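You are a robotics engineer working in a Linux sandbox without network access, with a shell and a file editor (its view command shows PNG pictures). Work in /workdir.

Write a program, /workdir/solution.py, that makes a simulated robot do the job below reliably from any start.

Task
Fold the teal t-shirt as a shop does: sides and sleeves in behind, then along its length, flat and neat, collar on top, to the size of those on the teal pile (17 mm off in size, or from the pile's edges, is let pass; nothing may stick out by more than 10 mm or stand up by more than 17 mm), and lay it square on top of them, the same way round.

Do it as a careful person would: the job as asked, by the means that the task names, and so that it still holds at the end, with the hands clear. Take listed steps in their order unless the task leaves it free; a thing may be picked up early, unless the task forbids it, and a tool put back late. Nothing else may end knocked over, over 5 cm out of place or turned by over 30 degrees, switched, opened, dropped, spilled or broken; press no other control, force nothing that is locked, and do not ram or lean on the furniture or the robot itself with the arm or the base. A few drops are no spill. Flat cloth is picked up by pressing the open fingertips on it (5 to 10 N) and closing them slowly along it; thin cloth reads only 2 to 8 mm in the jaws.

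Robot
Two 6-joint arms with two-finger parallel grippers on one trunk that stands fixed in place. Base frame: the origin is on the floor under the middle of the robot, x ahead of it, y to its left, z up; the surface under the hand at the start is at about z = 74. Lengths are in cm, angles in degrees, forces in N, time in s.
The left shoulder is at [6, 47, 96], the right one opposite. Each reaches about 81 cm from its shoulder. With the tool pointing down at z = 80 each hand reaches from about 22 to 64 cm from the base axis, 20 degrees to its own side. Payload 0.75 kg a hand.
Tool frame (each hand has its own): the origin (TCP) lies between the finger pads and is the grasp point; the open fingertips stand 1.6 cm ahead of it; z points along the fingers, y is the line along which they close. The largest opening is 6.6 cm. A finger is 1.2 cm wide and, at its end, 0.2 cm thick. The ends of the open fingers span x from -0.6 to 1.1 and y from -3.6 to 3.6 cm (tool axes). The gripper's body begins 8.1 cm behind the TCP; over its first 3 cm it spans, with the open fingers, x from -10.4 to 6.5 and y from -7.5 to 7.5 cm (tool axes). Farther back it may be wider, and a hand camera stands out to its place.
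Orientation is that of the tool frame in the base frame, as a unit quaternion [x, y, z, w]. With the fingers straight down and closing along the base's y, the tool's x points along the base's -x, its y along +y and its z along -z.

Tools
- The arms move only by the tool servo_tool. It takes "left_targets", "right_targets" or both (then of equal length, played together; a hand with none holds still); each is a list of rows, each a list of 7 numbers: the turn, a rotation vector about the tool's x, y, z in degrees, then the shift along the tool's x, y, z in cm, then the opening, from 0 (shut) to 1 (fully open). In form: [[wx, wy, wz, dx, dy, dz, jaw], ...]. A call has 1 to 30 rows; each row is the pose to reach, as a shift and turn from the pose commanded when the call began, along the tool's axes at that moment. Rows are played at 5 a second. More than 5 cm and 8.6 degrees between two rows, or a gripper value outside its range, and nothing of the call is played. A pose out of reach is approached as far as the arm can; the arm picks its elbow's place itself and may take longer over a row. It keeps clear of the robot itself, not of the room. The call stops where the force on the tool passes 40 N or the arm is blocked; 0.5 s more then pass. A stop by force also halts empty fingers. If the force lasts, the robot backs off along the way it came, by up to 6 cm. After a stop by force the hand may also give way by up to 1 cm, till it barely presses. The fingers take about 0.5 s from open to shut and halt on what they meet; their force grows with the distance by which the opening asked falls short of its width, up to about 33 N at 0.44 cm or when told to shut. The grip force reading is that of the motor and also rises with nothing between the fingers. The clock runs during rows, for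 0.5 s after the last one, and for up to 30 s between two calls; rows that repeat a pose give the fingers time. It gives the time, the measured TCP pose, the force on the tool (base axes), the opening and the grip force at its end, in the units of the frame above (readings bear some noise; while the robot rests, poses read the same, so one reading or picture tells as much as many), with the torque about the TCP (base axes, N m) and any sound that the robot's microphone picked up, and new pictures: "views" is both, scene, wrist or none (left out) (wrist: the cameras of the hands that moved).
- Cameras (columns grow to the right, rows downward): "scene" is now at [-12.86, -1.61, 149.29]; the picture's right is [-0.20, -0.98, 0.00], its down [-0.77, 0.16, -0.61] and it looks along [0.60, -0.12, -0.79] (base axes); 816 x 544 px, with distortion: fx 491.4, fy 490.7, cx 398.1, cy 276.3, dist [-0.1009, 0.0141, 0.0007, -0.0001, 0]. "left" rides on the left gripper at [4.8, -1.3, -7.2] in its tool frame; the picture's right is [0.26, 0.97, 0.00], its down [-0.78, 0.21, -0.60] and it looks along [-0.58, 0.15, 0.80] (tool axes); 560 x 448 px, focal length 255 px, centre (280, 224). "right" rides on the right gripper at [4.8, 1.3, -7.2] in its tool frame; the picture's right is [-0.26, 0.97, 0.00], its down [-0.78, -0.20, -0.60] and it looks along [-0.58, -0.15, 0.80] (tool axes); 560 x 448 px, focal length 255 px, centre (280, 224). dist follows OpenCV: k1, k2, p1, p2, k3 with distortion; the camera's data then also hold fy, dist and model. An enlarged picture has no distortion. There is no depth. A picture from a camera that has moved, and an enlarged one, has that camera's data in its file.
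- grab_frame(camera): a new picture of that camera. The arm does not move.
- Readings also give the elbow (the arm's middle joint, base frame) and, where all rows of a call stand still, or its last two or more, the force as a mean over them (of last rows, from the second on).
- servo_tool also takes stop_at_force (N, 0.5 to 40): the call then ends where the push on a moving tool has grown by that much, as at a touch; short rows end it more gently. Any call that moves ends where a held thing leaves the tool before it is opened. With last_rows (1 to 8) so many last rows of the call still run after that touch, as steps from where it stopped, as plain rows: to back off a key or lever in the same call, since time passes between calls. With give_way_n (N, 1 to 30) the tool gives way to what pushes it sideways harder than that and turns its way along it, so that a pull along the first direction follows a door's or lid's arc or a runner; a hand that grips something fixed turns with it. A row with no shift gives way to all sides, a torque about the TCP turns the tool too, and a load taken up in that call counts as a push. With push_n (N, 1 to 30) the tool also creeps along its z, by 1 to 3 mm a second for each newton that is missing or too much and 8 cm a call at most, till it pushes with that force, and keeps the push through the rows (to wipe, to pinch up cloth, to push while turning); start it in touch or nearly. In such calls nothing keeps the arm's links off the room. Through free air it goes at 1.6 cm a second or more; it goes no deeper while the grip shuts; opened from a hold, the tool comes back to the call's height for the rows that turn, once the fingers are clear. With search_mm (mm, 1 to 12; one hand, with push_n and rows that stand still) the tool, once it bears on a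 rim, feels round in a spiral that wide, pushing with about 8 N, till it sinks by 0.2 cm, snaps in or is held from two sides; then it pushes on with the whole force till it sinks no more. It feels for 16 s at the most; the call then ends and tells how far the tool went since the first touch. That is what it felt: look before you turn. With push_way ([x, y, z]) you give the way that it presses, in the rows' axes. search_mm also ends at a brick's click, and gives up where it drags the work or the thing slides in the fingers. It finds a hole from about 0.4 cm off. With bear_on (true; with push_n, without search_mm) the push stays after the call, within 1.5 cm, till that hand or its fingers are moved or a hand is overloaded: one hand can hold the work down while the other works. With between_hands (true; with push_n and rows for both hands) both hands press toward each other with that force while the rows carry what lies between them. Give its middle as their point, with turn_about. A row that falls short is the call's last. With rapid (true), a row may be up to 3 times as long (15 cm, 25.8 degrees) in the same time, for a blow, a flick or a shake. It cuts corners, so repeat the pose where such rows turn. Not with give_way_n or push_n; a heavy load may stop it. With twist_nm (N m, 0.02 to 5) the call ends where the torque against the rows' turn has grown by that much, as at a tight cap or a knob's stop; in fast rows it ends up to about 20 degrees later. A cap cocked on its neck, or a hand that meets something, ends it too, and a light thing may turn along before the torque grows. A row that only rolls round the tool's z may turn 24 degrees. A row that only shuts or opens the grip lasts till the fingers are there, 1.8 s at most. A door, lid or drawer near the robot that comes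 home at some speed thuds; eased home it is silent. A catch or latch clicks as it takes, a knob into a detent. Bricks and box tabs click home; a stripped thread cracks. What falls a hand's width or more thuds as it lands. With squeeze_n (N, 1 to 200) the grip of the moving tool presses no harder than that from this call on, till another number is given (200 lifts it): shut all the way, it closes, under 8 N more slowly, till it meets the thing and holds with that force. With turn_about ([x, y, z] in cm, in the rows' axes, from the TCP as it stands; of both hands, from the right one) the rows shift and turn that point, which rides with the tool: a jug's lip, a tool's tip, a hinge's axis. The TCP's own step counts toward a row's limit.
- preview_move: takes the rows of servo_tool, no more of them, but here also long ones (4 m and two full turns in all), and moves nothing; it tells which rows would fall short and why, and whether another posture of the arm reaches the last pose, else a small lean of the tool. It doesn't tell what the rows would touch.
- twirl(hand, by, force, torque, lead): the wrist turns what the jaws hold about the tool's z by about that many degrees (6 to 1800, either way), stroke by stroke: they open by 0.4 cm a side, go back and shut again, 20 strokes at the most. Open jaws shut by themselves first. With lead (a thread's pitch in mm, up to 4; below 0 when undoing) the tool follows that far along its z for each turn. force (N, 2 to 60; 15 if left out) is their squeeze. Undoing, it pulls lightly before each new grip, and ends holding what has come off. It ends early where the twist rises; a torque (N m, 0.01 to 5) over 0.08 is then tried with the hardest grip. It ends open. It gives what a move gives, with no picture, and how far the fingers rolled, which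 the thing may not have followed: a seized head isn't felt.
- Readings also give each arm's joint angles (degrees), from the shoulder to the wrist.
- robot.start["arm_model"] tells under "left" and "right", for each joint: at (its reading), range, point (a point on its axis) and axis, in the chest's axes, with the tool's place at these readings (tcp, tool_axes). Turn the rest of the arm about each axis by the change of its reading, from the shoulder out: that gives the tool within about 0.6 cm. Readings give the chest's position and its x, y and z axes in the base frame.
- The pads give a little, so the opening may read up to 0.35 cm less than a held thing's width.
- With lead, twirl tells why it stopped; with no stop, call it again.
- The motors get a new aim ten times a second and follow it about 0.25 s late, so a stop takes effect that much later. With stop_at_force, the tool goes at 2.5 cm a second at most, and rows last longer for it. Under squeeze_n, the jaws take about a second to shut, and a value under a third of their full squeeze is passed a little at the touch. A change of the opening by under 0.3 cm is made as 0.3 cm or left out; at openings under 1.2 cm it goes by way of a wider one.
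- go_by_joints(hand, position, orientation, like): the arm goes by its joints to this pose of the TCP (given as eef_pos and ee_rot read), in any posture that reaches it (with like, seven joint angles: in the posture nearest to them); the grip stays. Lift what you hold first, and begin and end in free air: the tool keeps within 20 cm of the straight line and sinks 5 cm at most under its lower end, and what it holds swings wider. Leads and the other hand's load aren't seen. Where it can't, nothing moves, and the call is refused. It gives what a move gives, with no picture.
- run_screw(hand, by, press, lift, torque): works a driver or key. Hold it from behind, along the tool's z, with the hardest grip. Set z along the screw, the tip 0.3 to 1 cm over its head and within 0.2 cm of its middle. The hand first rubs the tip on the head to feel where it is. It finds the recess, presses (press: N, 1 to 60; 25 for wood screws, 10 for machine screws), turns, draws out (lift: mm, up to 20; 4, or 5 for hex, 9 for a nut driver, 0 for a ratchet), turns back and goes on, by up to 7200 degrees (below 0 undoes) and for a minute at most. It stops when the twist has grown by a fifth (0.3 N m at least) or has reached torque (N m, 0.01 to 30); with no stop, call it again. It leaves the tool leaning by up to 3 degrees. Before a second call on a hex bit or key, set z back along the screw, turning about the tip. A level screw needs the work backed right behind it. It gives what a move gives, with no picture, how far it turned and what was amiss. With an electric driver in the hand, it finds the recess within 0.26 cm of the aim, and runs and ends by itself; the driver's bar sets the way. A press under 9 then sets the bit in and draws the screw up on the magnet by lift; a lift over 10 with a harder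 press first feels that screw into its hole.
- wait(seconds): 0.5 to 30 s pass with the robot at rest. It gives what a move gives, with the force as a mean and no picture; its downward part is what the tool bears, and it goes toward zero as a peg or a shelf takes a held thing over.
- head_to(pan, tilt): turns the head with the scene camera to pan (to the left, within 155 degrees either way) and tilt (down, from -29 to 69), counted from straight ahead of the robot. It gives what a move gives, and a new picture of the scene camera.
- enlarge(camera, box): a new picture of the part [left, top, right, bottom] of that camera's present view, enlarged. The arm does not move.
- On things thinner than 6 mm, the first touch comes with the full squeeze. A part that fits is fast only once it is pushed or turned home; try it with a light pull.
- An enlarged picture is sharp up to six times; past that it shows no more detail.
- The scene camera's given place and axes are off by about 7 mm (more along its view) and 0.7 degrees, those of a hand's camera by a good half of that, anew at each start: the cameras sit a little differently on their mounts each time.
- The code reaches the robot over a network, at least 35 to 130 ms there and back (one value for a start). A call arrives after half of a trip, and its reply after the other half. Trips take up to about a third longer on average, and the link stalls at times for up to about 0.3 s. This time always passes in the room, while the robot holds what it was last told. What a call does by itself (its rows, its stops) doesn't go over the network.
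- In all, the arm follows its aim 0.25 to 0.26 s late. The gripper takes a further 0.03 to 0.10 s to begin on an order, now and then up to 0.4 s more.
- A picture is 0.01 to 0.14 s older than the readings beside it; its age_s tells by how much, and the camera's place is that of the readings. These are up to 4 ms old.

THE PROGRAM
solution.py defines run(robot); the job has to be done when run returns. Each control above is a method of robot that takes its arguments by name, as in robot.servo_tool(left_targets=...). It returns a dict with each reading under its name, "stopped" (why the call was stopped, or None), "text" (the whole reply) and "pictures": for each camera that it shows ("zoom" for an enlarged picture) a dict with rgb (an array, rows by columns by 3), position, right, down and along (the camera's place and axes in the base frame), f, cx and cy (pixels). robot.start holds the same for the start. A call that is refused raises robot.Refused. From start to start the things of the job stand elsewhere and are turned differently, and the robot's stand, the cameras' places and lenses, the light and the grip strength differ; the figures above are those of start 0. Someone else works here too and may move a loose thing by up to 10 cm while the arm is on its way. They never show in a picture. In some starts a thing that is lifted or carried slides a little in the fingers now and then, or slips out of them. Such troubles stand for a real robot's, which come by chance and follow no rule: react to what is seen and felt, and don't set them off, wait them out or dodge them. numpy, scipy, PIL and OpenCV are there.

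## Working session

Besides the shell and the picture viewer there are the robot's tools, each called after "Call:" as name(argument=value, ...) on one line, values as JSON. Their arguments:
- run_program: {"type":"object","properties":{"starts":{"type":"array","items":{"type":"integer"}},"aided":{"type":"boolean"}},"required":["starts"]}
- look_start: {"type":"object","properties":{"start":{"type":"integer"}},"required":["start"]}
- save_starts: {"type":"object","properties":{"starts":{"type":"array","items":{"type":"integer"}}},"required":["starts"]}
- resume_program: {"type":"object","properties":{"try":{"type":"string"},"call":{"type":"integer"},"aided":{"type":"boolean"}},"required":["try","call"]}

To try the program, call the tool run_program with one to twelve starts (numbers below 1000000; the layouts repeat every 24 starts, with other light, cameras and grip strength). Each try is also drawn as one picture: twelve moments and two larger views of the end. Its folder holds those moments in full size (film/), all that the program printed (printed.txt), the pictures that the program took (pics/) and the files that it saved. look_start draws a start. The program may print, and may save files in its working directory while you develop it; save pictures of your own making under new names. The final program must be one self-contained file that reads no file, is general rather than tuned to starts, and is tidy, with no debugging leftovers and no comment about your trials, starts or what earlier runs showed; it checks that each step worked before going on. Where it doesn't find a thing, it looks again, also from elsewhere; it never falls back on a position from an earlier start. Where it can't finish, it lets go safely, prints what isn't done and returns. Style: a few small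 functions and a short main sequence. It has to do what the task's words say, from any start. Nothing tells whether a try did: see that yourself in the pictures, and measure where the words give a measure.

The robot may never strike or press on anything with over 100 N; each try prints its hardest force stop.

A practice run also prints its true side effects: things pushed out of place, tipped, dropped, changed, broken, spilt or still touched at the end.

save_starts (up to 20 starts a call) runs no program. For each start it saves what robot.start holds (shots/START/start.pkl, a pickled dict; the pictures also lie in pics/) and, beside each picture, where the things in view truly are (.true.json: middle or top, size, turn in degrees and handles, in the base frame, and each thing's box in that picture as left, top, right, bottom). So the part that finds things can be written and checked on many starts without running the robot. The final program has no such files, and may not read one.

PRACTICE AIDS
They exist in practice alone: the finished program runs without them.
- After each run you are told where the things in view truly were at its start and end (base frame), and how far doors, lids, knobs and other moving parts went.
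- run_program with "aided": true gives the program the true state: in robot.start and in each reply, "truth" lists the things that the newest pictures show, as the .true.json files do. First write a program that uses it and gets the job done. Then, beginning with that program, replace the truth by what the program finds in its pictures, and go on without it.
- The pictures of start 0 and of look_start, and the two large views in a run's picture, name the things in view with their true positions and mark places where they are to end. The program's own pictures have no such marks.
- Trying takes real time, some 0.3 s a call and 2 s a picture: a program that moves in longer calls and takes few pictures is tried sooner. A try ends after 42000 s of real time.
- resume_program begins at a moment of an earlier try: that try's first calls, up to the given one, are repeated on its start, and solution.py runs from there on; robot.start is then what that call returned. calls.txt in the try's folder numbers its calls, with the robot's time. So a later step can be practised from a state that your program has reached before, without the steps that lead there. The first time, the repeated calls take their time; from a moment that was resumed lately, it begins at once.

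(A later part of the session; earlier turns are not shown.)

View /workdir/tmp/a.jpg

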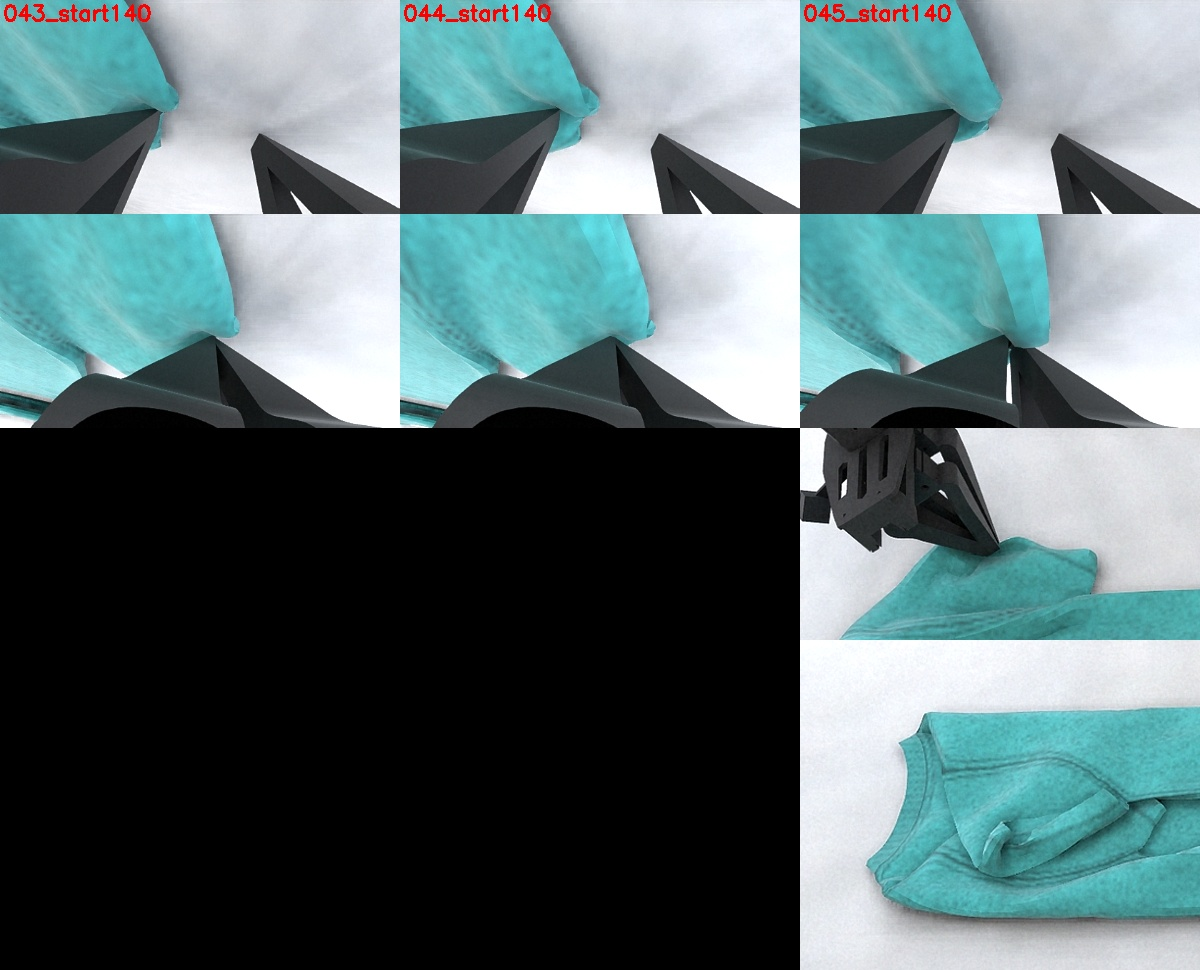

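```bash
cd /workdir; ls; ls dev; cp dev/final_037.py solution.py; wc -l solution.py dev/main.py dev/main_037.py; diff dev/main.py dev/main_037.py
```

```text
dev
pics
runs
shots
solution.py
start0
tmp
__pycache__
aids.txt
apex.py
b3.py
b4.py
b5.py
b6.py
btest.py
build.py
calview.py
checkdata.py
checkdata2.py
checktest.py
cigars.py
core.py
core_b4.py
core_b5.py
core_b6.py
core_e7.py
crop.py
dry.py
dry0.py
dry2.py
dry4.py
dry5.py
dry6.py
drye.py
e1.py
e4.py
e5.py
e7.py
e8.py
ends.py
facedata.py
facetest.py
fake.py
final_037.py
first.py
gridview.py
hemtest.py
hooks.py
ik.py
laden.py
lib0.py
main.py
main_031.py
main_033.py
main_034.py
main_035.py
main_036.py
main_037.py
main_sidepush.py
measure.py
mont.py
pairs.py
pushfit.py
pushlog.py
pushlog2.py
pushres.py
pushsim.py
queue.txt
seq.py
sleeves.py
sleeveview.py
spans.py
stereo.py
t_push.txt
t_sides.txt
t_sleeve.txt
t_twist.txt
tails.py
tops.py
trans.py
truthtab.py
v.sh
variants.txt
wedge.py
wedge2.py
wedge3.py
wedge4.py
  1132 solution.py
  1173 dev/main.py
  1170 dev/main_037.py
  3475 total
16c16
< SIDE, NONE = {"left": 1, "right": -1}, {"left": 0, "right": 0}
---
> SIDE = {"left": 1, "right": -1}
243c243
<     def gather(self, spots, force, opening=4.8, tilts=NONE, floor=0.0, facing=None, leans=NONE):
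---
>     def gather(self, spots, force, opening=4.8, tilt=0.0, floor=0.0, facing=None, leans=None):
247c247
<             R, self.closing[h] = pinch_pose(h, xy + way(out) * opening / 2, out, tilts[h], facing, leans[h])
---
>             R, self.closing[h] = pinch_pose(h, xy + way(out) * opening / 2, out, tilt, facing, leans[h] if leans else 0)
251d250
<         peek(self, "down")  # dev
255d253
<         peek(self, "shut")  # dev
257d254
<         peek(self, "up")  # dev
979c976
<                              "left": (sleeve(*V["spot"]), line.heading - 90)}, tilts={"left": V["tilt"], "right": 0})
---
>                              "left": (sleeve(22.2, -11.5), line.heading - 90)})
1047c1044
<     scene.take(scene.arms.gather, spots, tilts=dict.fromkeys(SIDE, -1), floor=floor, facing=-90, leans=leans)
---
>     scene.take(scene.arms.gather, spots, tilt=-1, floor=floor, facing=-90, leans=leans)
```

```bash
cd /workdir; cat dev/main_037.py
```

```text
"""Folds the teal t-shirt as a shop does and lays it square on the teal pile."""
from itertools import cycle

import cv2
import numpy as np
from scipy.ndimage import map_coordinates, maximum_filter1d, uniform_filter1d
from scipy.optimize import least_squares
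from scipy.spatial.transform import Rotation

TABLE = 74.0
SHOULDER = {"left": np.array([6.0, 47.0, 96.0]), "right": np.array([6.0, -47.0, 96.0])}
PARK = {"left": (24, 64, 112), "right": (24, -64, 112)}
HAND, TIP, JAW, REACH, FAST = 20.0, 1.6, 6.6, 58.5, 9.0
SCALE, FAR, NEAR, LEFT, RIGHT = 10, 92, 18, 66, -70
UP = np.array([0.0, 0.0, 1.0])
SIDE = {"left": 1, "right": -1}


class Trouble(Exception):
    """A step did not work out."""


def need(fine, otherwise):
    if not fine:
        raise Trouble(otherwise)


# ---------------------------------------------------------------- geometry

def norm(v):
    return np.linalg.norm(v, axis=-1)


def unit(v):
    return np.asarray(v, float) / (norm(v) + 1e-9)


def way(degrees):
    return np.array([np.cos(np.radians(degrees)), np.sin(np.radians(degrees))])


def angle(v):
    return np.degrees(np.arctan2(v[1], v[0]))


def wrap(degrees, period=360):
    return (degrees + period / 2) % period - period / 2


def at(xy, height):
    return np.array([xy[0], xy[1], TABLE + height])


def turn(axis, degrees):
    return Rotation.from_rotvec(np.asarray(axis, float) * degrees, degrees=True).as_matrix()


def tool(yaw, lean=0.0):
    """Fingers down, closing across the direction yaw and leaning toward it."""
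    return turn(UP, yaw) @ turn([0, -1, 0], lean) @ np.diag([-1.0, 1.0, -1.0])


def bearing(hand, p):
    return angle(np.asarray(p)[:2] - SHOULDER[hand][:2])


def within_reach(hand, tip, R):
    """The pose nearest to the one asked for that the arm reaches, by leaning the tool outward."""
    out = tip - SHOULDER[hand]
    far = min(norm(out), REACH + HAND + TIP - 0.3)
    out = unit(out)
    most = np.arccos(np.clip((far ** 2 + (HAND + TIP) ** 2 - REACH ** 2) / (2 * far * (HAND + TIP)), -1, 1))
    excess = np.arccos(np.clip(out @ R[:, 2], -1, 1)) - most
    if excess > 0:
        R = turn(unit(np.cross(R[:, 2], out)), np.degrees(excess)) @ R
    return SHOULDER[hand] + far * out, R


def leg(hand, start, goal):
    """The poses from one waypoint to the next, as a function of the fraction covered."""
    p, (q, Q) = start[0], within_reach(hand, np.asarray(goal[0], float), goal[1])
    R, Q = turn(UP, -bearing(hand, p)) @ start[1], turn(UP, -bearing(hand, q)) @ Q
    spin = Rotation.from_matrix(R.T @ Q).as_rotvec(degrees=True)

    def pose(t):
        place = p + (q - p) * t
        return *within_reach(hand, place, turn(UP, bearing(hand, place)) @ R @ turn(spin, t)), goal[2]
    return pose


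def give(hand, place, force):
    """How far the soft joints yield to a force on the fingertips."""
    out = np.append(place[:2] - SHOULDER[hand][:2], 0)
    axes = np.array([unit(out), np.cross(UP, unit(out)), UP])
    return axes @ force * [1 / 12, out @ out / 18000, out @ out / 40000] @ axes


def tilted(R, toward, degrees):
    """The orientation with the wrist leaning toward a direction, so that the fingers trail."""
    return turn(np.append(way(toward + 90), 0), degrees) @ R


def upright(hand, xy, yaw, toward, lean):
    """A hand's orientation at xy, turned to the yaw and leaning toward a direction as far as it may."""
    ahead = bearing(hand, xy)
    lean = np.clip(min(norm(xy - SHOULDER[hand][:2]) / 2.2, 2.8 * (xy[0] - 25)), 0, lean)
    return tilted(tool(ahead + np.clip(yaw - ahead, -145, 145)), toward, lean)


def pinch_pose(hand, xy, out, tilt=0.0, facing=None, least=0):
    """A reachable orientation that closes nearly along the direction out, and the direction that it gets.

    The fingertips are level but for the tilt, which lowers the one on that side."""
    options = []
    for yaw in bearing(hand, xy) + np.arange(-88, 89, 2):
        closing = out + wrap(yaw + 90 - out, 180)
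        for lean in range(least, 46, 2):
            R = tilted(tool(yaw, lean), closing, tilt)
            if norm(at(xy, 0) - (HAND + TIP) * R[:, 2] - SHOULDER[hand]) < REACH - 0.4:
                backward = facing is not None and abs(wrap(closing + facing - yaw)) > 90
                cost = abs(closing - out) + lean + 4 * max(0, lean - 28)
                options.append((cost, R @ turn(UP, 180 * backward), closing))
                break
    need(options, "the cloth is out of reach")
    return min(options, key=lambda o: o[0])[1:]


# -------------------------------------------------------------------- arms

class Arms:
    """Moves the fingertips along waypoints (place, orientation, opening) in the base frame."""

    def __init__(self, robot):
        self.robot, self.reply = robot, robot.start
        self.offset = {h: np.zeros(3) for h in SHOULDER}
        self.aim = {h: (*self.pose(h), float(self.opening(h) > 1.5)) for h in SHOULDER}
        self.astray, self.closing = set(), {}

    def pose(self, hand):
        R = Rotation.from_quat(self.reply[hand + "_ee_rot"]).as_matrix()
        return self.reply[hand + "_eef_pos"] + TIP * R[:, 2] + self.offset[hand], R

    def place(self, hand):
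        return self.aim[hand][0][:2]

    def yaw(self, hand):
        ahead = bearing(hand, self.place(hand))
        return ahead + wrap(angle(self.aim[hand][1][:2, 1]) - 90 - ahead)

    def apart(self):
        return norm(self.place("left") - self.place("right"))

    def opening(self, hand):
        return self.reply[hand + "_opening"]

    def holds(self, hand, least=0.03):
        return self.aim[hand][2] == 0 and self.opening(hand) > least

    def sample(self, paths, step):
        """Rows along the waypoints, each as long as the step and the servo allow."""
        rows, ts, most = [self.aim], np.linspace(0, 1, 41), max(7.6, 1.7 * step)
        for goals in zip(*paths.values()):
            legs = {h: leg(h, rows[-1][h], goal) for h, goal in zip(paths, goals)}
            cost = np.max([[max(norm(q - TIP * Q[:, 2] - p + TIP * R[:, 2]) / step,
                                np.degrees(Rotation.from_matrix(R.T @ Q).magnitude()) / most)
                            for (p, R, _), (q, Q, _) in zip(poses, poses[1:])]
                           for poses in ([pose(t) for t in ts] for pose in legs.values())], 0)
            spent = np.append(0, np.cumsum(cost + 1e-9))
            for t in np.interp(np.linspace(0, spent[-1], int(np.ceil(spent[-1])) + 1)[1:], spent, ts):
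                rows.append({h: pose(t) for h, pose in legs.items()})
        return rows[1:]

    def move(self, paths, step=4.4, **options):
        """Plays the paths together; tells whether they ran to their end."""
        rows = self.sample(paths, step)
        for i in range(0, len(rows), 30):
            targets = {}
            for h in paths:
                p, R, _ = self.aim[h]
                targets[h + "_targets"] = [
                    [*Rotation.from_matrix(R.T @ Q).as_rotvec(degrees=True).tolist(),
                     *(R.T @ (q - TIP * Q[:, 2] - p + TIP * R[:, 2])).tolist(), float(jaw)]
                    for q, Q, jaw in (row[h] for row in rows[i:i + 30])]
            self.reply = self.robot.servo_tool(**targets, rapid=step > 4.5, **options)
            self.aim.update(rows[i:i + 30][-1])
            log("move", self, paths)
            if self.reply["stopped"] or "short by" in self.reply["text"]:
                missed = any(norm(self.pose(h)[0] - self.aim[h][0]) > 4 for h in paths)
                self.aim.update({h: (*self.pose(h), self.aim[h][2]) for h in paths})
                self.astray.update(paths)
                if self.reply["stopped"] or missed:
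                    return False
        return True

    def shifted(self, hand, by, jaw=None):
        p, R, now = self.aim[hand]
        return p + by, R, now if jaw is None else jaw

    def settle(self, *hands):
        """Makes up for the distance by which the hands trail their aims."""
        self.move({h: [self.shifted(h, np.clip(self.aim[h][0] - self.pose(h)[0], -1.5, 1.5))] for h in hands})

    def park(self, *hands):
        """Takes the open hands out of the picture, by the joints where the aim is no longer known."""
        home = {h: (np.array(PARK[h], float), tool(bearing(h, PARK[h])), 1) for h in hands}
        rise = {h: (at(self.place(h), max(self.aim[h][0][2] - TABLE, 18)), self.aim[h][1], 1) for h in hands}
        self.move({h: [rise[h], home[h]] for h in hands}, step=FAST)
        for h in self.astray & set(hands):
            p, R, _ = home[h]
            try:
                self.reply = self.robot.go_by_joints(hand=h, position=(p - TIP * R[:, 2] - self.offset[h]).tolist(),
                                                     orientation=Rotation.from_matrix(R).as_quat().tolist())
            except self.robot.Refused:
                log("REFUSED park")
                continue
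            self.aim[h] = home[h]
            self.astray.discard(h)

    def press(self, poses, force):
        """Sets the fingertips down at each hand's waypoint and presses them on with about that force."""
        self.move({h: [(at(self.place(h), max(self.aim[h][0][2] - TABLE, 14)), self.aim[h][1], jaw),
                       (p + 13 * UP, R, jaw), (p + 8 * UP, R, jaw)] for h, (p, R, jaw) in poses.items()}, step=FAST)
        self.move({h: [(p + height * UP, R, jaw) for height in (4.5, 2.6, 1.8)] for h, (p, R, jaw) in poses.items()})
        soft = {h: give(h, p, UP)[2] for h, (p, _, _) in poses.items()}
        lag = {h: np.clip(self.pose(h)[0] - self.aim[h][0], [-2, -2, -2], [2, 2, 0.9]) for h in poses}
        self.move({h: [(p - lag[h] - force * soft[h] * UP, R, jaw)] for h, (p, R, jaw) in poses.items()}, step=1.8)
        for _ in range(3):
            lack = {h: force - self.reply[h + "_ft_force"][2] for h in poses}
            light = {h: [self.shifted(h, -(0.2 + min(lack[h], 6) * soft[h]) * UP)] for h in poses if lack[h] > 2.5}
            if light:
                self.move(light)

    def pinch(self, spots, force, opening=4.6, floor=0.0):
        """Pinches the cloth up between fingers that close on each hand's (place, direction)."""
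        poses = {}
        for h, (xy, closing) in spots.items():
            R, self.closing[h] = pinch_pose(h, xy, closing)
            poses[h] = at(xy, floor + 0.25 + 1.1 * norm(R[:2, 2])), R, opening / JAW
        self.press(poses, force)
        self.move({h: [self.shifted(h, 0, 0)] for h in spots})
        self.raise_grip({h: pose[0] for h, pose in poses.items()})

    def gather(self, spots, force, opening=4.8, tilt=0.0, floor=0.0, facing=None, leans=None):
        """Takes all layers of an edge: a finger pins each hand's place, the other sweeps in from its direction."""
        poses, sweep = {}, {}
        for h, (xy, out) in spots.items():
            R, self.closing[h] = pinch_pose(h, xy + way(out) * opening / 2, out, tilt, facing, leans[h] if leans else 0)
            sweep[h] = opening / 2 * np.sign(R[:2, 1] @ way(out))
            poses[h] = at(xy, floor + 0.3 + 1.1 * abs(R[2, 0])) + sweep[h] * R[:, 1], R, opening / JAW
        self.press(poses, force)
        lag = {h: give(h, self.aim[h][0], 4 * np.append(way(self.closing[h]), 0)) for h in spots}
        self.move({h: [self.shifted(h, -t * sweep[h] * self.aim[h][1][:, 1] - lag[h], opening / JAW * jaw)
                       for t, jaw in ((0.2, 0.9), (0.5, 0.6), (0.8, 0.28), (0.9, 0))] for h in spots})
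        self.raise_grip({h: at(xy, floor + 0.5) for h, (xy, _) in spots.items()})

    def raise_grip(self, places):
        self.move({h: [(p + height * UP, self.aim[h][1], 0) for height in (1.0, 2.5)] for h, p in places.items()})

    def carry(self, paths, step=4.4):
        """Plays the paths with cloth in the hands, and makes sure that it is still there."""
        need(self.move(paths, step) and all(map(self.holds, paths)), "the cloth slipped out, or an arm was stopped")

    def release(self, *hands, toward=None, stroke=3.0):
        """Lets go and leaves; a held edge is stroked over in the direction given for its hand."""
        on = {h: np.append(way(toward[h]), 0) if h in (toward or {}) else np.zeros(3) for h in hands}
        stops = (0, 0), (0.1, 0), (stroke / 2, 0), (stroke, 1), (stroke, 7)
        self.move({h: [self.shifted(h, far * on[h] + high * UP, 0.45) for far, high in stops] for h in hands})
        self.park(*hands)


# ------------------------------------------------------------------ camera

def project(picture, points):
    seen = (np.asarray(points, float) - picture["position"]) @ np.array(
        [picture["right"], picture["down"], picture["along"]]).T
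    x, y = seen[..., 0] / seen[..., 2], seen[..., 1] / seen[..., 2]
    k1, k2 = picture.get("dist", (0, 0))[:2]
    r = x * x + y * y
    gain = picture["f"] * (1 + k1 * r + k2 * r * r)
    return np.stack([gain * x + picture["cx"], gain * y + picture["cy"]], -1)


def corrected(picture, error):
    axes = np.array([picture["right"], picture["down"], picture["along"]])
    right, down, along = Rotation.from_rotvec(error[:3], degrees=True).as_matrix() @ axes
    return dict(picture, position=picture["position"] + error[3:6] @ axes, right=right, down=down, along=along)


def teal(rgb):
    r, g, b = cv2.GaussianBlur(rgb, (3, 3), 0).astype(np.float32).transpose(2, 0, 1)
    return ((g + b) * 0.39 - r > 4) & (b > 0.7 * g) & (b < 1.25 * g)


def to_table(pixels):
    return np.array([FAR, LEFT]) - np.asarray(pixels, float)[..., ::-1] / SCALE


def to_map(xy):
    return (np.array([FAR, LEFT]) - np.asarray(xy, float))[..., ::-1] * SCALE


FINGER = np.array([(0, 3.35, 0), (0, 3.45, 0)] + [(x, y, -5) for x in (-2.7, 0.9) for y in (3.35, 5.7)])


def find_fingers(picture, middle, R):
    """How clearly the two dark wedges of the open fingers show, and the pixel half way between their tips."""
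    light = np.log(np.maximum(picture["rgb"].max(2), 150 * teal(picture["rgb"])) + 10, dtype=np.float32)
    shape, near = np.zeros((2, *light.shape), np.uint8)
    for side in (-1, 1):
        corners = np.int32(project(picture, middle + (FINGER * [1, side, 1]) @ R.T).round())
        cv2.fillConvexPoly(shape, cv2.convexHull(corners), 1)
        cv2.circle(near, corners[0], int(picture["f"] / 60), 1, -1)
    near &= cv2.dilate(shape, np.ones((19, 19)))
    x, y, w, h = cv2.boundingRect(near)
    kernel = np.float32((near > shape) / np.sum(near > shape) - (near & shape) / np.sum(near & shape))
    _, contrast, _, place = cv2.minMaxLoc(cv2.matchTemplate(light, kernel[y:y + h, x:x + w], cv2.TM_CCORR))
    return contrast, *(project(picture, middle) + place - [x, y])


class Eye:
    """The head camera, matched to the arms by looking at their fingertips."""

    def __init__(self, robot):
        self.robot, self.error, self.pan = robot, np.zeros(12), None
        self.turn_to(0)

    def turn_to(self, pan):
        if pan != self.pan:
            self.pan, self.scene = pan, self.robot.head_to(pan=pan, tilt=50)["pictures"]["scene"]
< truncated lines 330-868 >
...rd):
    """A score for the corner that stands out farthest in a direction."""
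    sharp = norm(outline - uniform_filter1d(outline, 8 * SCALE, axis=0, mode="wrap"))
    return outline @ way(toward) + 7 * sharp - 30 * (outline[:, 0] < outline[:, 0].mean() + 3)


def hem_corner(outline, guess):
    """A score for a hem corner of a shirt that was laid down by the wrong two ends; the guess is a direction."""
    if match(outline, OTHER_YOKE | OTHER_SLEEVE, Frame((48, 13), -41), 11, 15)[1] > 0.85:
        return outline @ way(120)
    if match(outline, HEM, Frame((15.5, 23), 180), 10, 12)[1] > 0.78 and area(outline) > 880:
        return far_corner(outline, 35)
    return far_corner(outline, guess) if abs(guess) < 90 else outline @ way(guess)


def take_sleeve(scene):
    """Takes with the left hand what is most likely a sleeve, once the pile is out of the way."""
    crowded = scene.pile is scene.home or norm(scene.pile.origin - ASIDE.origin) > 6
    if scene.height > PILE or not scene.spot_shirt():
        scene.height = PILE
        scene.take(scene.arms.pinch, {"left": (scene.pile(-2, -7), 0)}, floor=PILE + 0.6)
    elif area(scene.shirt) > 560 and not crowded:
        return scene.take_end("left", far_corner(scene.shirt, 25))
    else:
        scene.take_end("left", -norm(scene.shirt - SHOULDER["left"][:2]))
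    draw_out(scene)
    scene.look()
    slide_pile(scene, ASIDE, 2.5, 8)
    take_tail(scene)


def take_other_end(scene):
    """Lays the shirt out from the left hand; the right takes its tail if it is as long as from sleeve to hem corner."""
    drag(scene.arms, (33, -3), LEFT_END)
    length = norm(scene.look() - LEFT_END)
    log("length", length.max())
    if length.max() > 45:
        scene.take_end("right", length)
    return scene.arms.holds("right")


def lay_slantwise(scene):
    """Lays the shirt down by its two ends; gives its yoke if they were a sleeve and the opposite hem corner."""
    arms = scene.arms
    lay(arms, (62, -1, 90), (29, 0, 86), np.clip(49.5, arms.apart() + 1.5, arms.apart() + 4), (44, 36))
    arms.release("left")
    yoke, share = match(scene.look(), YOKE | SLEEVE, Frame((50, 37), 41), 11, 12)
    log("diag", yoke.origin, np.array([yoke.heading, share]))
    return yoke if share > 0.86 and yoke.heading > 30 else None


def turn_over(scene, yoke, hem=None):
    """Takes the shirt by its far shoulder and, unless that is held, the hem corner; lays it on its other face."""
    arms, spots = scene.arms, {"left": (yoke(12, -4.8), yoke.heading - 90)}
    scene.take(arms.pinch, dict(spots, right=(hem(14.3, -41.5), hem.heading - 90)) if hem else spots)
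    lay(arms, (65, -3, 73), (27.5, 2, 81), np.clip(38.3, arms.apart() + 0.5, arms.apart() + 5), (42, 39))
    arms.release(*SIDE)


def spread(scene):
    """Hangs the shirt by one end after another till it opens, and lays it flat with its collar to the left."""
    take_sleeve(scene)
    for guess in cycle((-110, -110, 25, -110, 130)):
        yoke = take_other_end(scene) and lay_slantwise(scene)
        if yoke:
            return turn_over(scene, yoke)
        need(scene.arms.reply["time"] < PATIENCE, "the shirt does not open")
        let_go(scene.arms)
        scene.take_end("left", hem_corner(scene.look(), guess))
        draw_out(scene)
        take_tail(scene)


# ----------------------------------------------------------------- folding

def fold_over(arms, goals, toward, lean, floor):
    """Carries what each hand holds over an arch to its (place, spin, height of the arch)."""
    paths = {h: [] for h in goals}
    for h, (goal, spin, arch) in goals.items():
        for degrees in (40, 90, 135, 180):
            t = (1 - way(degrees)[0]) / 2
            xy = arms.place(h) + (goal - arms.place(h)) * t
            height = max(2.5 * (degrees < 90), arch * way(degrees)[1] + (floor + 0.6) * t)
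            paths[h].append((at(xy, height), upright(h, xy, arms.yaw(h) + spin * t, toward, lean * t), 0))
    arms.carry(paths, 2.8)
    arms.settle(*goals)


def fold_first_side(scene, shirt):
    """Hangs the shirt by the line of its fold, so that the side falls in behind, and lays it face down."""
    arms, top, low, span = scene.arms, shirt.top, shirt.low, 39.3
    scene.take(arms.gather, {"right": (low(13.5, -41.6), low.heading - 90)})
    scene.take(arms.pinch, {"left": (top(8.9, -3.9), top.heading - 90)})
    lay(arms, (64.5, 0, 74), (26, -2, 78.5), span, (41, 36), shake=False)
    skew = wrap(arms.closing["right"] - low.heading + 90)
    fold_over(arms, {"right": (arms.place("left") - span * way(93.5), 2 * skew, 4.5)}, 0, 10, 0.6)
    arms.release(*SIDE, toward={"left": 180, "right": 0})


def fold_second_side(scene, shirt):
    """Folds the far hem corner and sleeve over a line that lies the pile's width from the first fold."""
    arms, low, sleeve = scene.arms, shirt.low, shirt.sleeve
    body, rows = Frame(shirt.top.origin, angle(shirt.top.origin - low(0, -43.5))), np.arange(-40, -7)
    first = np.polyfit(rows, -breadth(body.local(shirt.outline), -1, rows), 1)
    shoulder, hem = (body(max(np.polyval(first, v) + WIDTH - 0.8, least), v) for v, least in ((-8, 8.3), (-40, 7)))
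    line = Frame(shoulder, angle(shoulder - hem))
    log("first fold", np.polyval(first, [-8, -40]), breadth(body.local(shirt.outline), -1, rows[::3]).round(1))
    scene.take(arms.gather, {"right": (low(14, -41.6), low.heading - 90),
                             "left": (sleeve(22.2, -11.5), line.heading - 90)})
    goals = {}
    for h, beyond in (("left", 0.7), ("right", -0.5)):
        u, v = line.local(arms.place(h))
        spin = np.clip(2 * wrap(line.heading - 90 - arms.closing[h]), -90, 90)
        goals[h] = line(-u - beyond, v), spin, min(u + 1, 7.5)
    close_up(scene, line(0, -12), "held", 1.0)  # dev
    fold_over(arms, goals, line.heading + 90, 25, 1.0)
    wrist_left(scene)  # dev
    arms.release(*SIDE, toward=dict.fromkeys(SIDE, line.heading + 90))
    return line.heading


def fold_sides(scene):
    """Folds both sides and sleeves in behind. A shirt that lies face down, or is badly folded, is turned over first."""
    folded = False
    for left in range(6, -1, -1):
        outline = scene.look()
        shirt = FlatShirt(scene.view, outline)
        need(shirt.spread, "the shirt does not lie flat")
        if folded and shirt.neat and not shirt.face_up:
            break
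        need(left, "the first side is not folded neatly")
        folded = shirt.face_up
        if folded:
            fold_first_side(scene, shirt)
        else:
            turn_over(scene, shirt.top, shirt.low)
    heading = fold_second_side(scene, shirt)
    strip = Strip(scene.look(0.6), heading)
    close_up(scene, strip.frame(0, -21), "strip", 1.35)  # dev
    need(strip.neat, "the second side is not folded neatly")
    return strip


# ----------------------------------------------------------- onto the pile

OVERHANG = 36.4


def line_up(scene, strip):
    """Slides the strip under open fingertips into line with the station, and the pile up to its hem."""
    arms, start = scene.arms, strip.frame
    goal, poses, paths = Frame(STATION(0.3, -17 - strip.length), STATION.heading + 180), {}, {}
    spots = {"left": (0, -3.6), "right": (0, 5 - strip.length)}
    for h, spot in spots.items():
        farthest = max(start(spot), goal(spot), key=lambda xy: norm(xy - SHOULDER[h][:2]))
        R, _ = pinch_pose(h, farthest, start.heading - 90)
        poses[h] = at(start(spot), 0.25 + 1.1 * norm(R[:2, 2])), R, 0.5
    arms.press(poses, 7)
    for h, spot in spots.items():
        by = np.append(goal(spot) - start(spot), 0)
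        lag = give(h, poses[h][0], 5 * unit(by)) + np.append(0.2 * SIDE[h] * way(goal.heading), 0)
        R = turn(UP, goal.heading - start.heading) @ poses[h][1]
        paths[h] = [(arms.aim[h][0] + by + then, R, 0.5) for then in (lag, 2 * UP, 7 * UP)]
    arms.move({h: path[:1] for h, path in paths.items()}, step=2)
    arms.move({h: path[1:] for h, path in paths.items()})
    arms.park(*SIDE)
    strip = Strip(scene.look(0.6), goal.heading)
    need(strip.length > 40.5 and norm(strip.frame.origin - goal.origin) < 4, "the shirt does not slide")
    slide_pile(scene, STATION, 1.2, 3.5)
    close_up(scene, scene.pile(0, -10), "station", 1.3)  # dev
    return strip


def take_edges(scene, frame, spots, leans, floor):
    """Gathers both side edges of the strip, each at its hand's (distance from the middle, place along it)."""
    spots = {h: (frame(SIDE[h] * (u - 2.7), v), frame.heading - 90 * SIDE[h]) for h, (u, v) in spots.items()}
    scene.take(scene.arms.gather, spots, tilt=-1, floor=floor, facing=-90, leans=leans)
    log("held at", {h: frame.local(scene.arms.pose(h)[0][:2]) for h in SIDE})


def draw_hem_onto_pile(scene, strip):
    """Draws the hem end so far onto the pile that the rest, folded over, will just cover it."""
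    arms, pile, frame, back = scene.arms, scene.pile, strip.frame, scene.pile.heading + 180
    edge = {h: np.median(breadth(strip.local, side, np.arange(2, 6) - strip.length)) for h, side in SIDE.items()}
    take_edges(scene, frame, {h: (edge[h], 2.6 - strip.length) for h in SIDE}, dict.fromkeys(SIDE, 16), 0)
    held, end = {h: arms.aim[h][1] for h in SIDE}, strip.length - OVERHANG - 2.6

    def paths(*stops):
        return {h: [(at(Frame(xy, heading)(side * (edge[h] - 1.9), 0), PILE + height),
                     tilted(turn(UP, wrap(heading - frame.heading)) @ held[h], heading - 90 * side, 10), 0)
                    for xy, heading, height in stops] for h, side in SIDE.items()}

    arms.carry(paths((frame(0, 0.6 - strip.length), frame.heading, 5), (pile(0, -11), back, 6),
                     (pile(0, end - 8), back, 4.5)), 2.6)
    tail, rows = Frame(pile.origin, back).local(scene.look_at_both()), np.arange(25, 34)
    off = np.median(breadth(tail, 1, rows) - breadth(tail, -1, rows)) / 2
    back += np.clip(np.degrees(off / (21 + end)), -6, 6)
    log("tail off", off)
    arms.carry(paths((pile(0, end - 4.5), back, 3.2), (pile(0, end), back, 1.6)), 2.2)
    arms.settle(*SIDE)
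    arms.release(*SIDE, toward={h: back - 90 * side for h, side in SIDE.items()})


def side_hold(out, side, pitch, roll):
    """A hand at the side edge of a strip: fingers pitched down and inward, and rolled as the held end turns over."""
    return tilted(tool(out - 90), out, 90 - pitch) @ turn(UP, -side * roll)


def fold_collar_over(scene, strip):
    """Takes both shoulders and folds the collar half over the hem half, face up."""
    arms, pile, back, half = scene.arms, scene.pile, scene.pile.heading + 180, strip.width / 2 - 0.15
    outline = scene.look_at_both()
    close_up(scene, pile(0, -12), "drawn", 1.3)  # dev
    local = Frame(pile.origin, back).local(outline)
    yoke, share = refit(outline, Frame(pile(0, -rim(local, np.arange(-7, 8)).max()), back), *strip.collar_end())
    log("yoke", pile.local(yoke.origin), yoke.heading - back, share.mean())
    need(share.mean() > 0.7 and norm(pile.local(yoke.origin) + [0, OVERHANG]) < 4.5, "the hem is not on the pile")
    depths, ends = np.arange(6.25, 9.1, 0.25), {"left": 12.5, "right": 11.9}
    far = {"left": [norm(pile(1.2 - half, ends["left"] - v) - SHOULDER["left"][:2]) > 74.4 for v in depths[:-1]],
           "right": [norm(yoke(-half, -v) - SHOULDER["right"][:2]) > 71.3 for v in depths[:-1]]}
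    depth = {h: depths[sum(far[h])] for h in SIDE}
    log("depth", depth)
    take_edges(scene, yoke, {h: (half, -depth[h]) for h in SIDE}, {"left": 0, "right": 26}, 0.2)

    def pose(h, ahead, height, inset, pitch, lean, roll):
        side = SIDE[h]
        R = tilted(side_hold(back - 90 * side, side, pitch + lean / 2 * (side > 0), roll), back, lean * (side < 0))
        return at(pile(side * (inset - half), ahead), PILE + height), R, 0

    def path(h):
        start, end, short = depth[h] - OVERHANG, ends[h] - depth[h], 11 * (h == "right")
        return [pose(h, start + 1.5, 2, 2.1, 78, 0, 20), pose(h, start + 5, 7, 1.8, 66, 0, 60),
                pose(h, start + 12, 10, 1.5, 60, 5, 95), pose(h, -10, 11, 1.3, 58, 12, 125),
                pose(h, -2, 9.5, 1.2, 60, 22, 150 - short / 2),
                pose(h, end - 1.5, 5.5, 1.1, 64, 30, 170 - short), pose(h, end, 2.4, 1.1, 66, 34, 180 - short)]

    arms.carry({h: path(h) for h in SIDE}, 2.5)
    scene.height = LADEN
    arms.settle(*SIDE)
    arms.release(*SIDE, toward={h: back - 90 * side for h, side in SIDE.items()}, stroke=2.6)


def pat_flat(scene):
    """Presses flat the corners of the fold and the places where the sleeves lie."""
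    arms, pile = scene.arms, scene.pile
    for spot in ((7, -9.3), (-7, -9.3), (-5.5, -3.5), (6, -3.5), (-6, 2)):
        R, _ = pinch_pose("right", pile(spot), pile.heading - 90)
        arms.press({"right": (at(pile(spot), PILE + 1.2), R, 0.4)}, 9)
        arms.move({"right": [arms.shifted("right", 6 * UP)]})
        height_now(scene, spot)  # dev
    arms.park("right")


def check_result(scene):
    """Makes sure that the shirt covers the pile, collar over collar, with nothing hanging out."""
    eye, pile = scene.eye, scene.pile
    low, high = pile.local(scene.look_at_both()), pile.local(eye.raised(scene.shirt, 6.3))
    collar = max(neckline(scene.view, lambda p: eye.raised(pile(p * [side, 1] + [u, high[:, 1].max() - 0.3]), -6.2))
                 for side in (-1, 1) for u in np.arange(-1.5, 1.6, 0.5))
    verdict(scene, None)  # dev
    log("check", low[:, 0].max() - high[:, 0].min(), np.ptp(high[:, 1]), collar)
    need(low[:, 0].max() - high[:, 0].min() < 22 and np.ptp(high[:, 1]) < 25.5, "the shirt sticks out over the pile")
    need(collar > FRONT, "its collar does not lie over those of the pile")


# -------------------------------------------------------------------- main

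def fold_shirt(scene):
    """Tries from the start till the shirt lies folded on the pile; tells whether it does."""
    for _ in range(20):
        try:
            spread(scene)
            strip = line_up(scene, fold_sides(scene))
            draw_hem_onto_pile(scene, strip)
            fold_collar_over(scene, strip)
            verdict(scene, None)  # dev
            pat_flat(scene)
            check_result(scene)
            return True
        except (Trouble, scene.arms.robot.Refused) as trouble:
            log("TROUBLE", trouble)
            print(f"Letting go: {trouble}.")
            let_go(scene.arms)
        if scene.arms.reply["time"] > PATIENCE:
            break
    return False


def run(robot):
    arms = Arms(robot)
    try:
        arms.park(*SIDE)
        scene = Scene(robot, arms)
        print("The shirt lies folded on the pile." if fold_shirt(scene) else "Not done: the shirt is not folded.")
        top_view(scene)  # dev
        if scene.height > PILE:
            push_pile_home(scene)
        else:
            slide_pile(scene, scene.home, 2.5, 17)
        top_view(scene)  # dev
    except (Trouble, robot.Refused) as trouble:
        let_go(arms)
        print(f"Not done: {trouble}.")
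```

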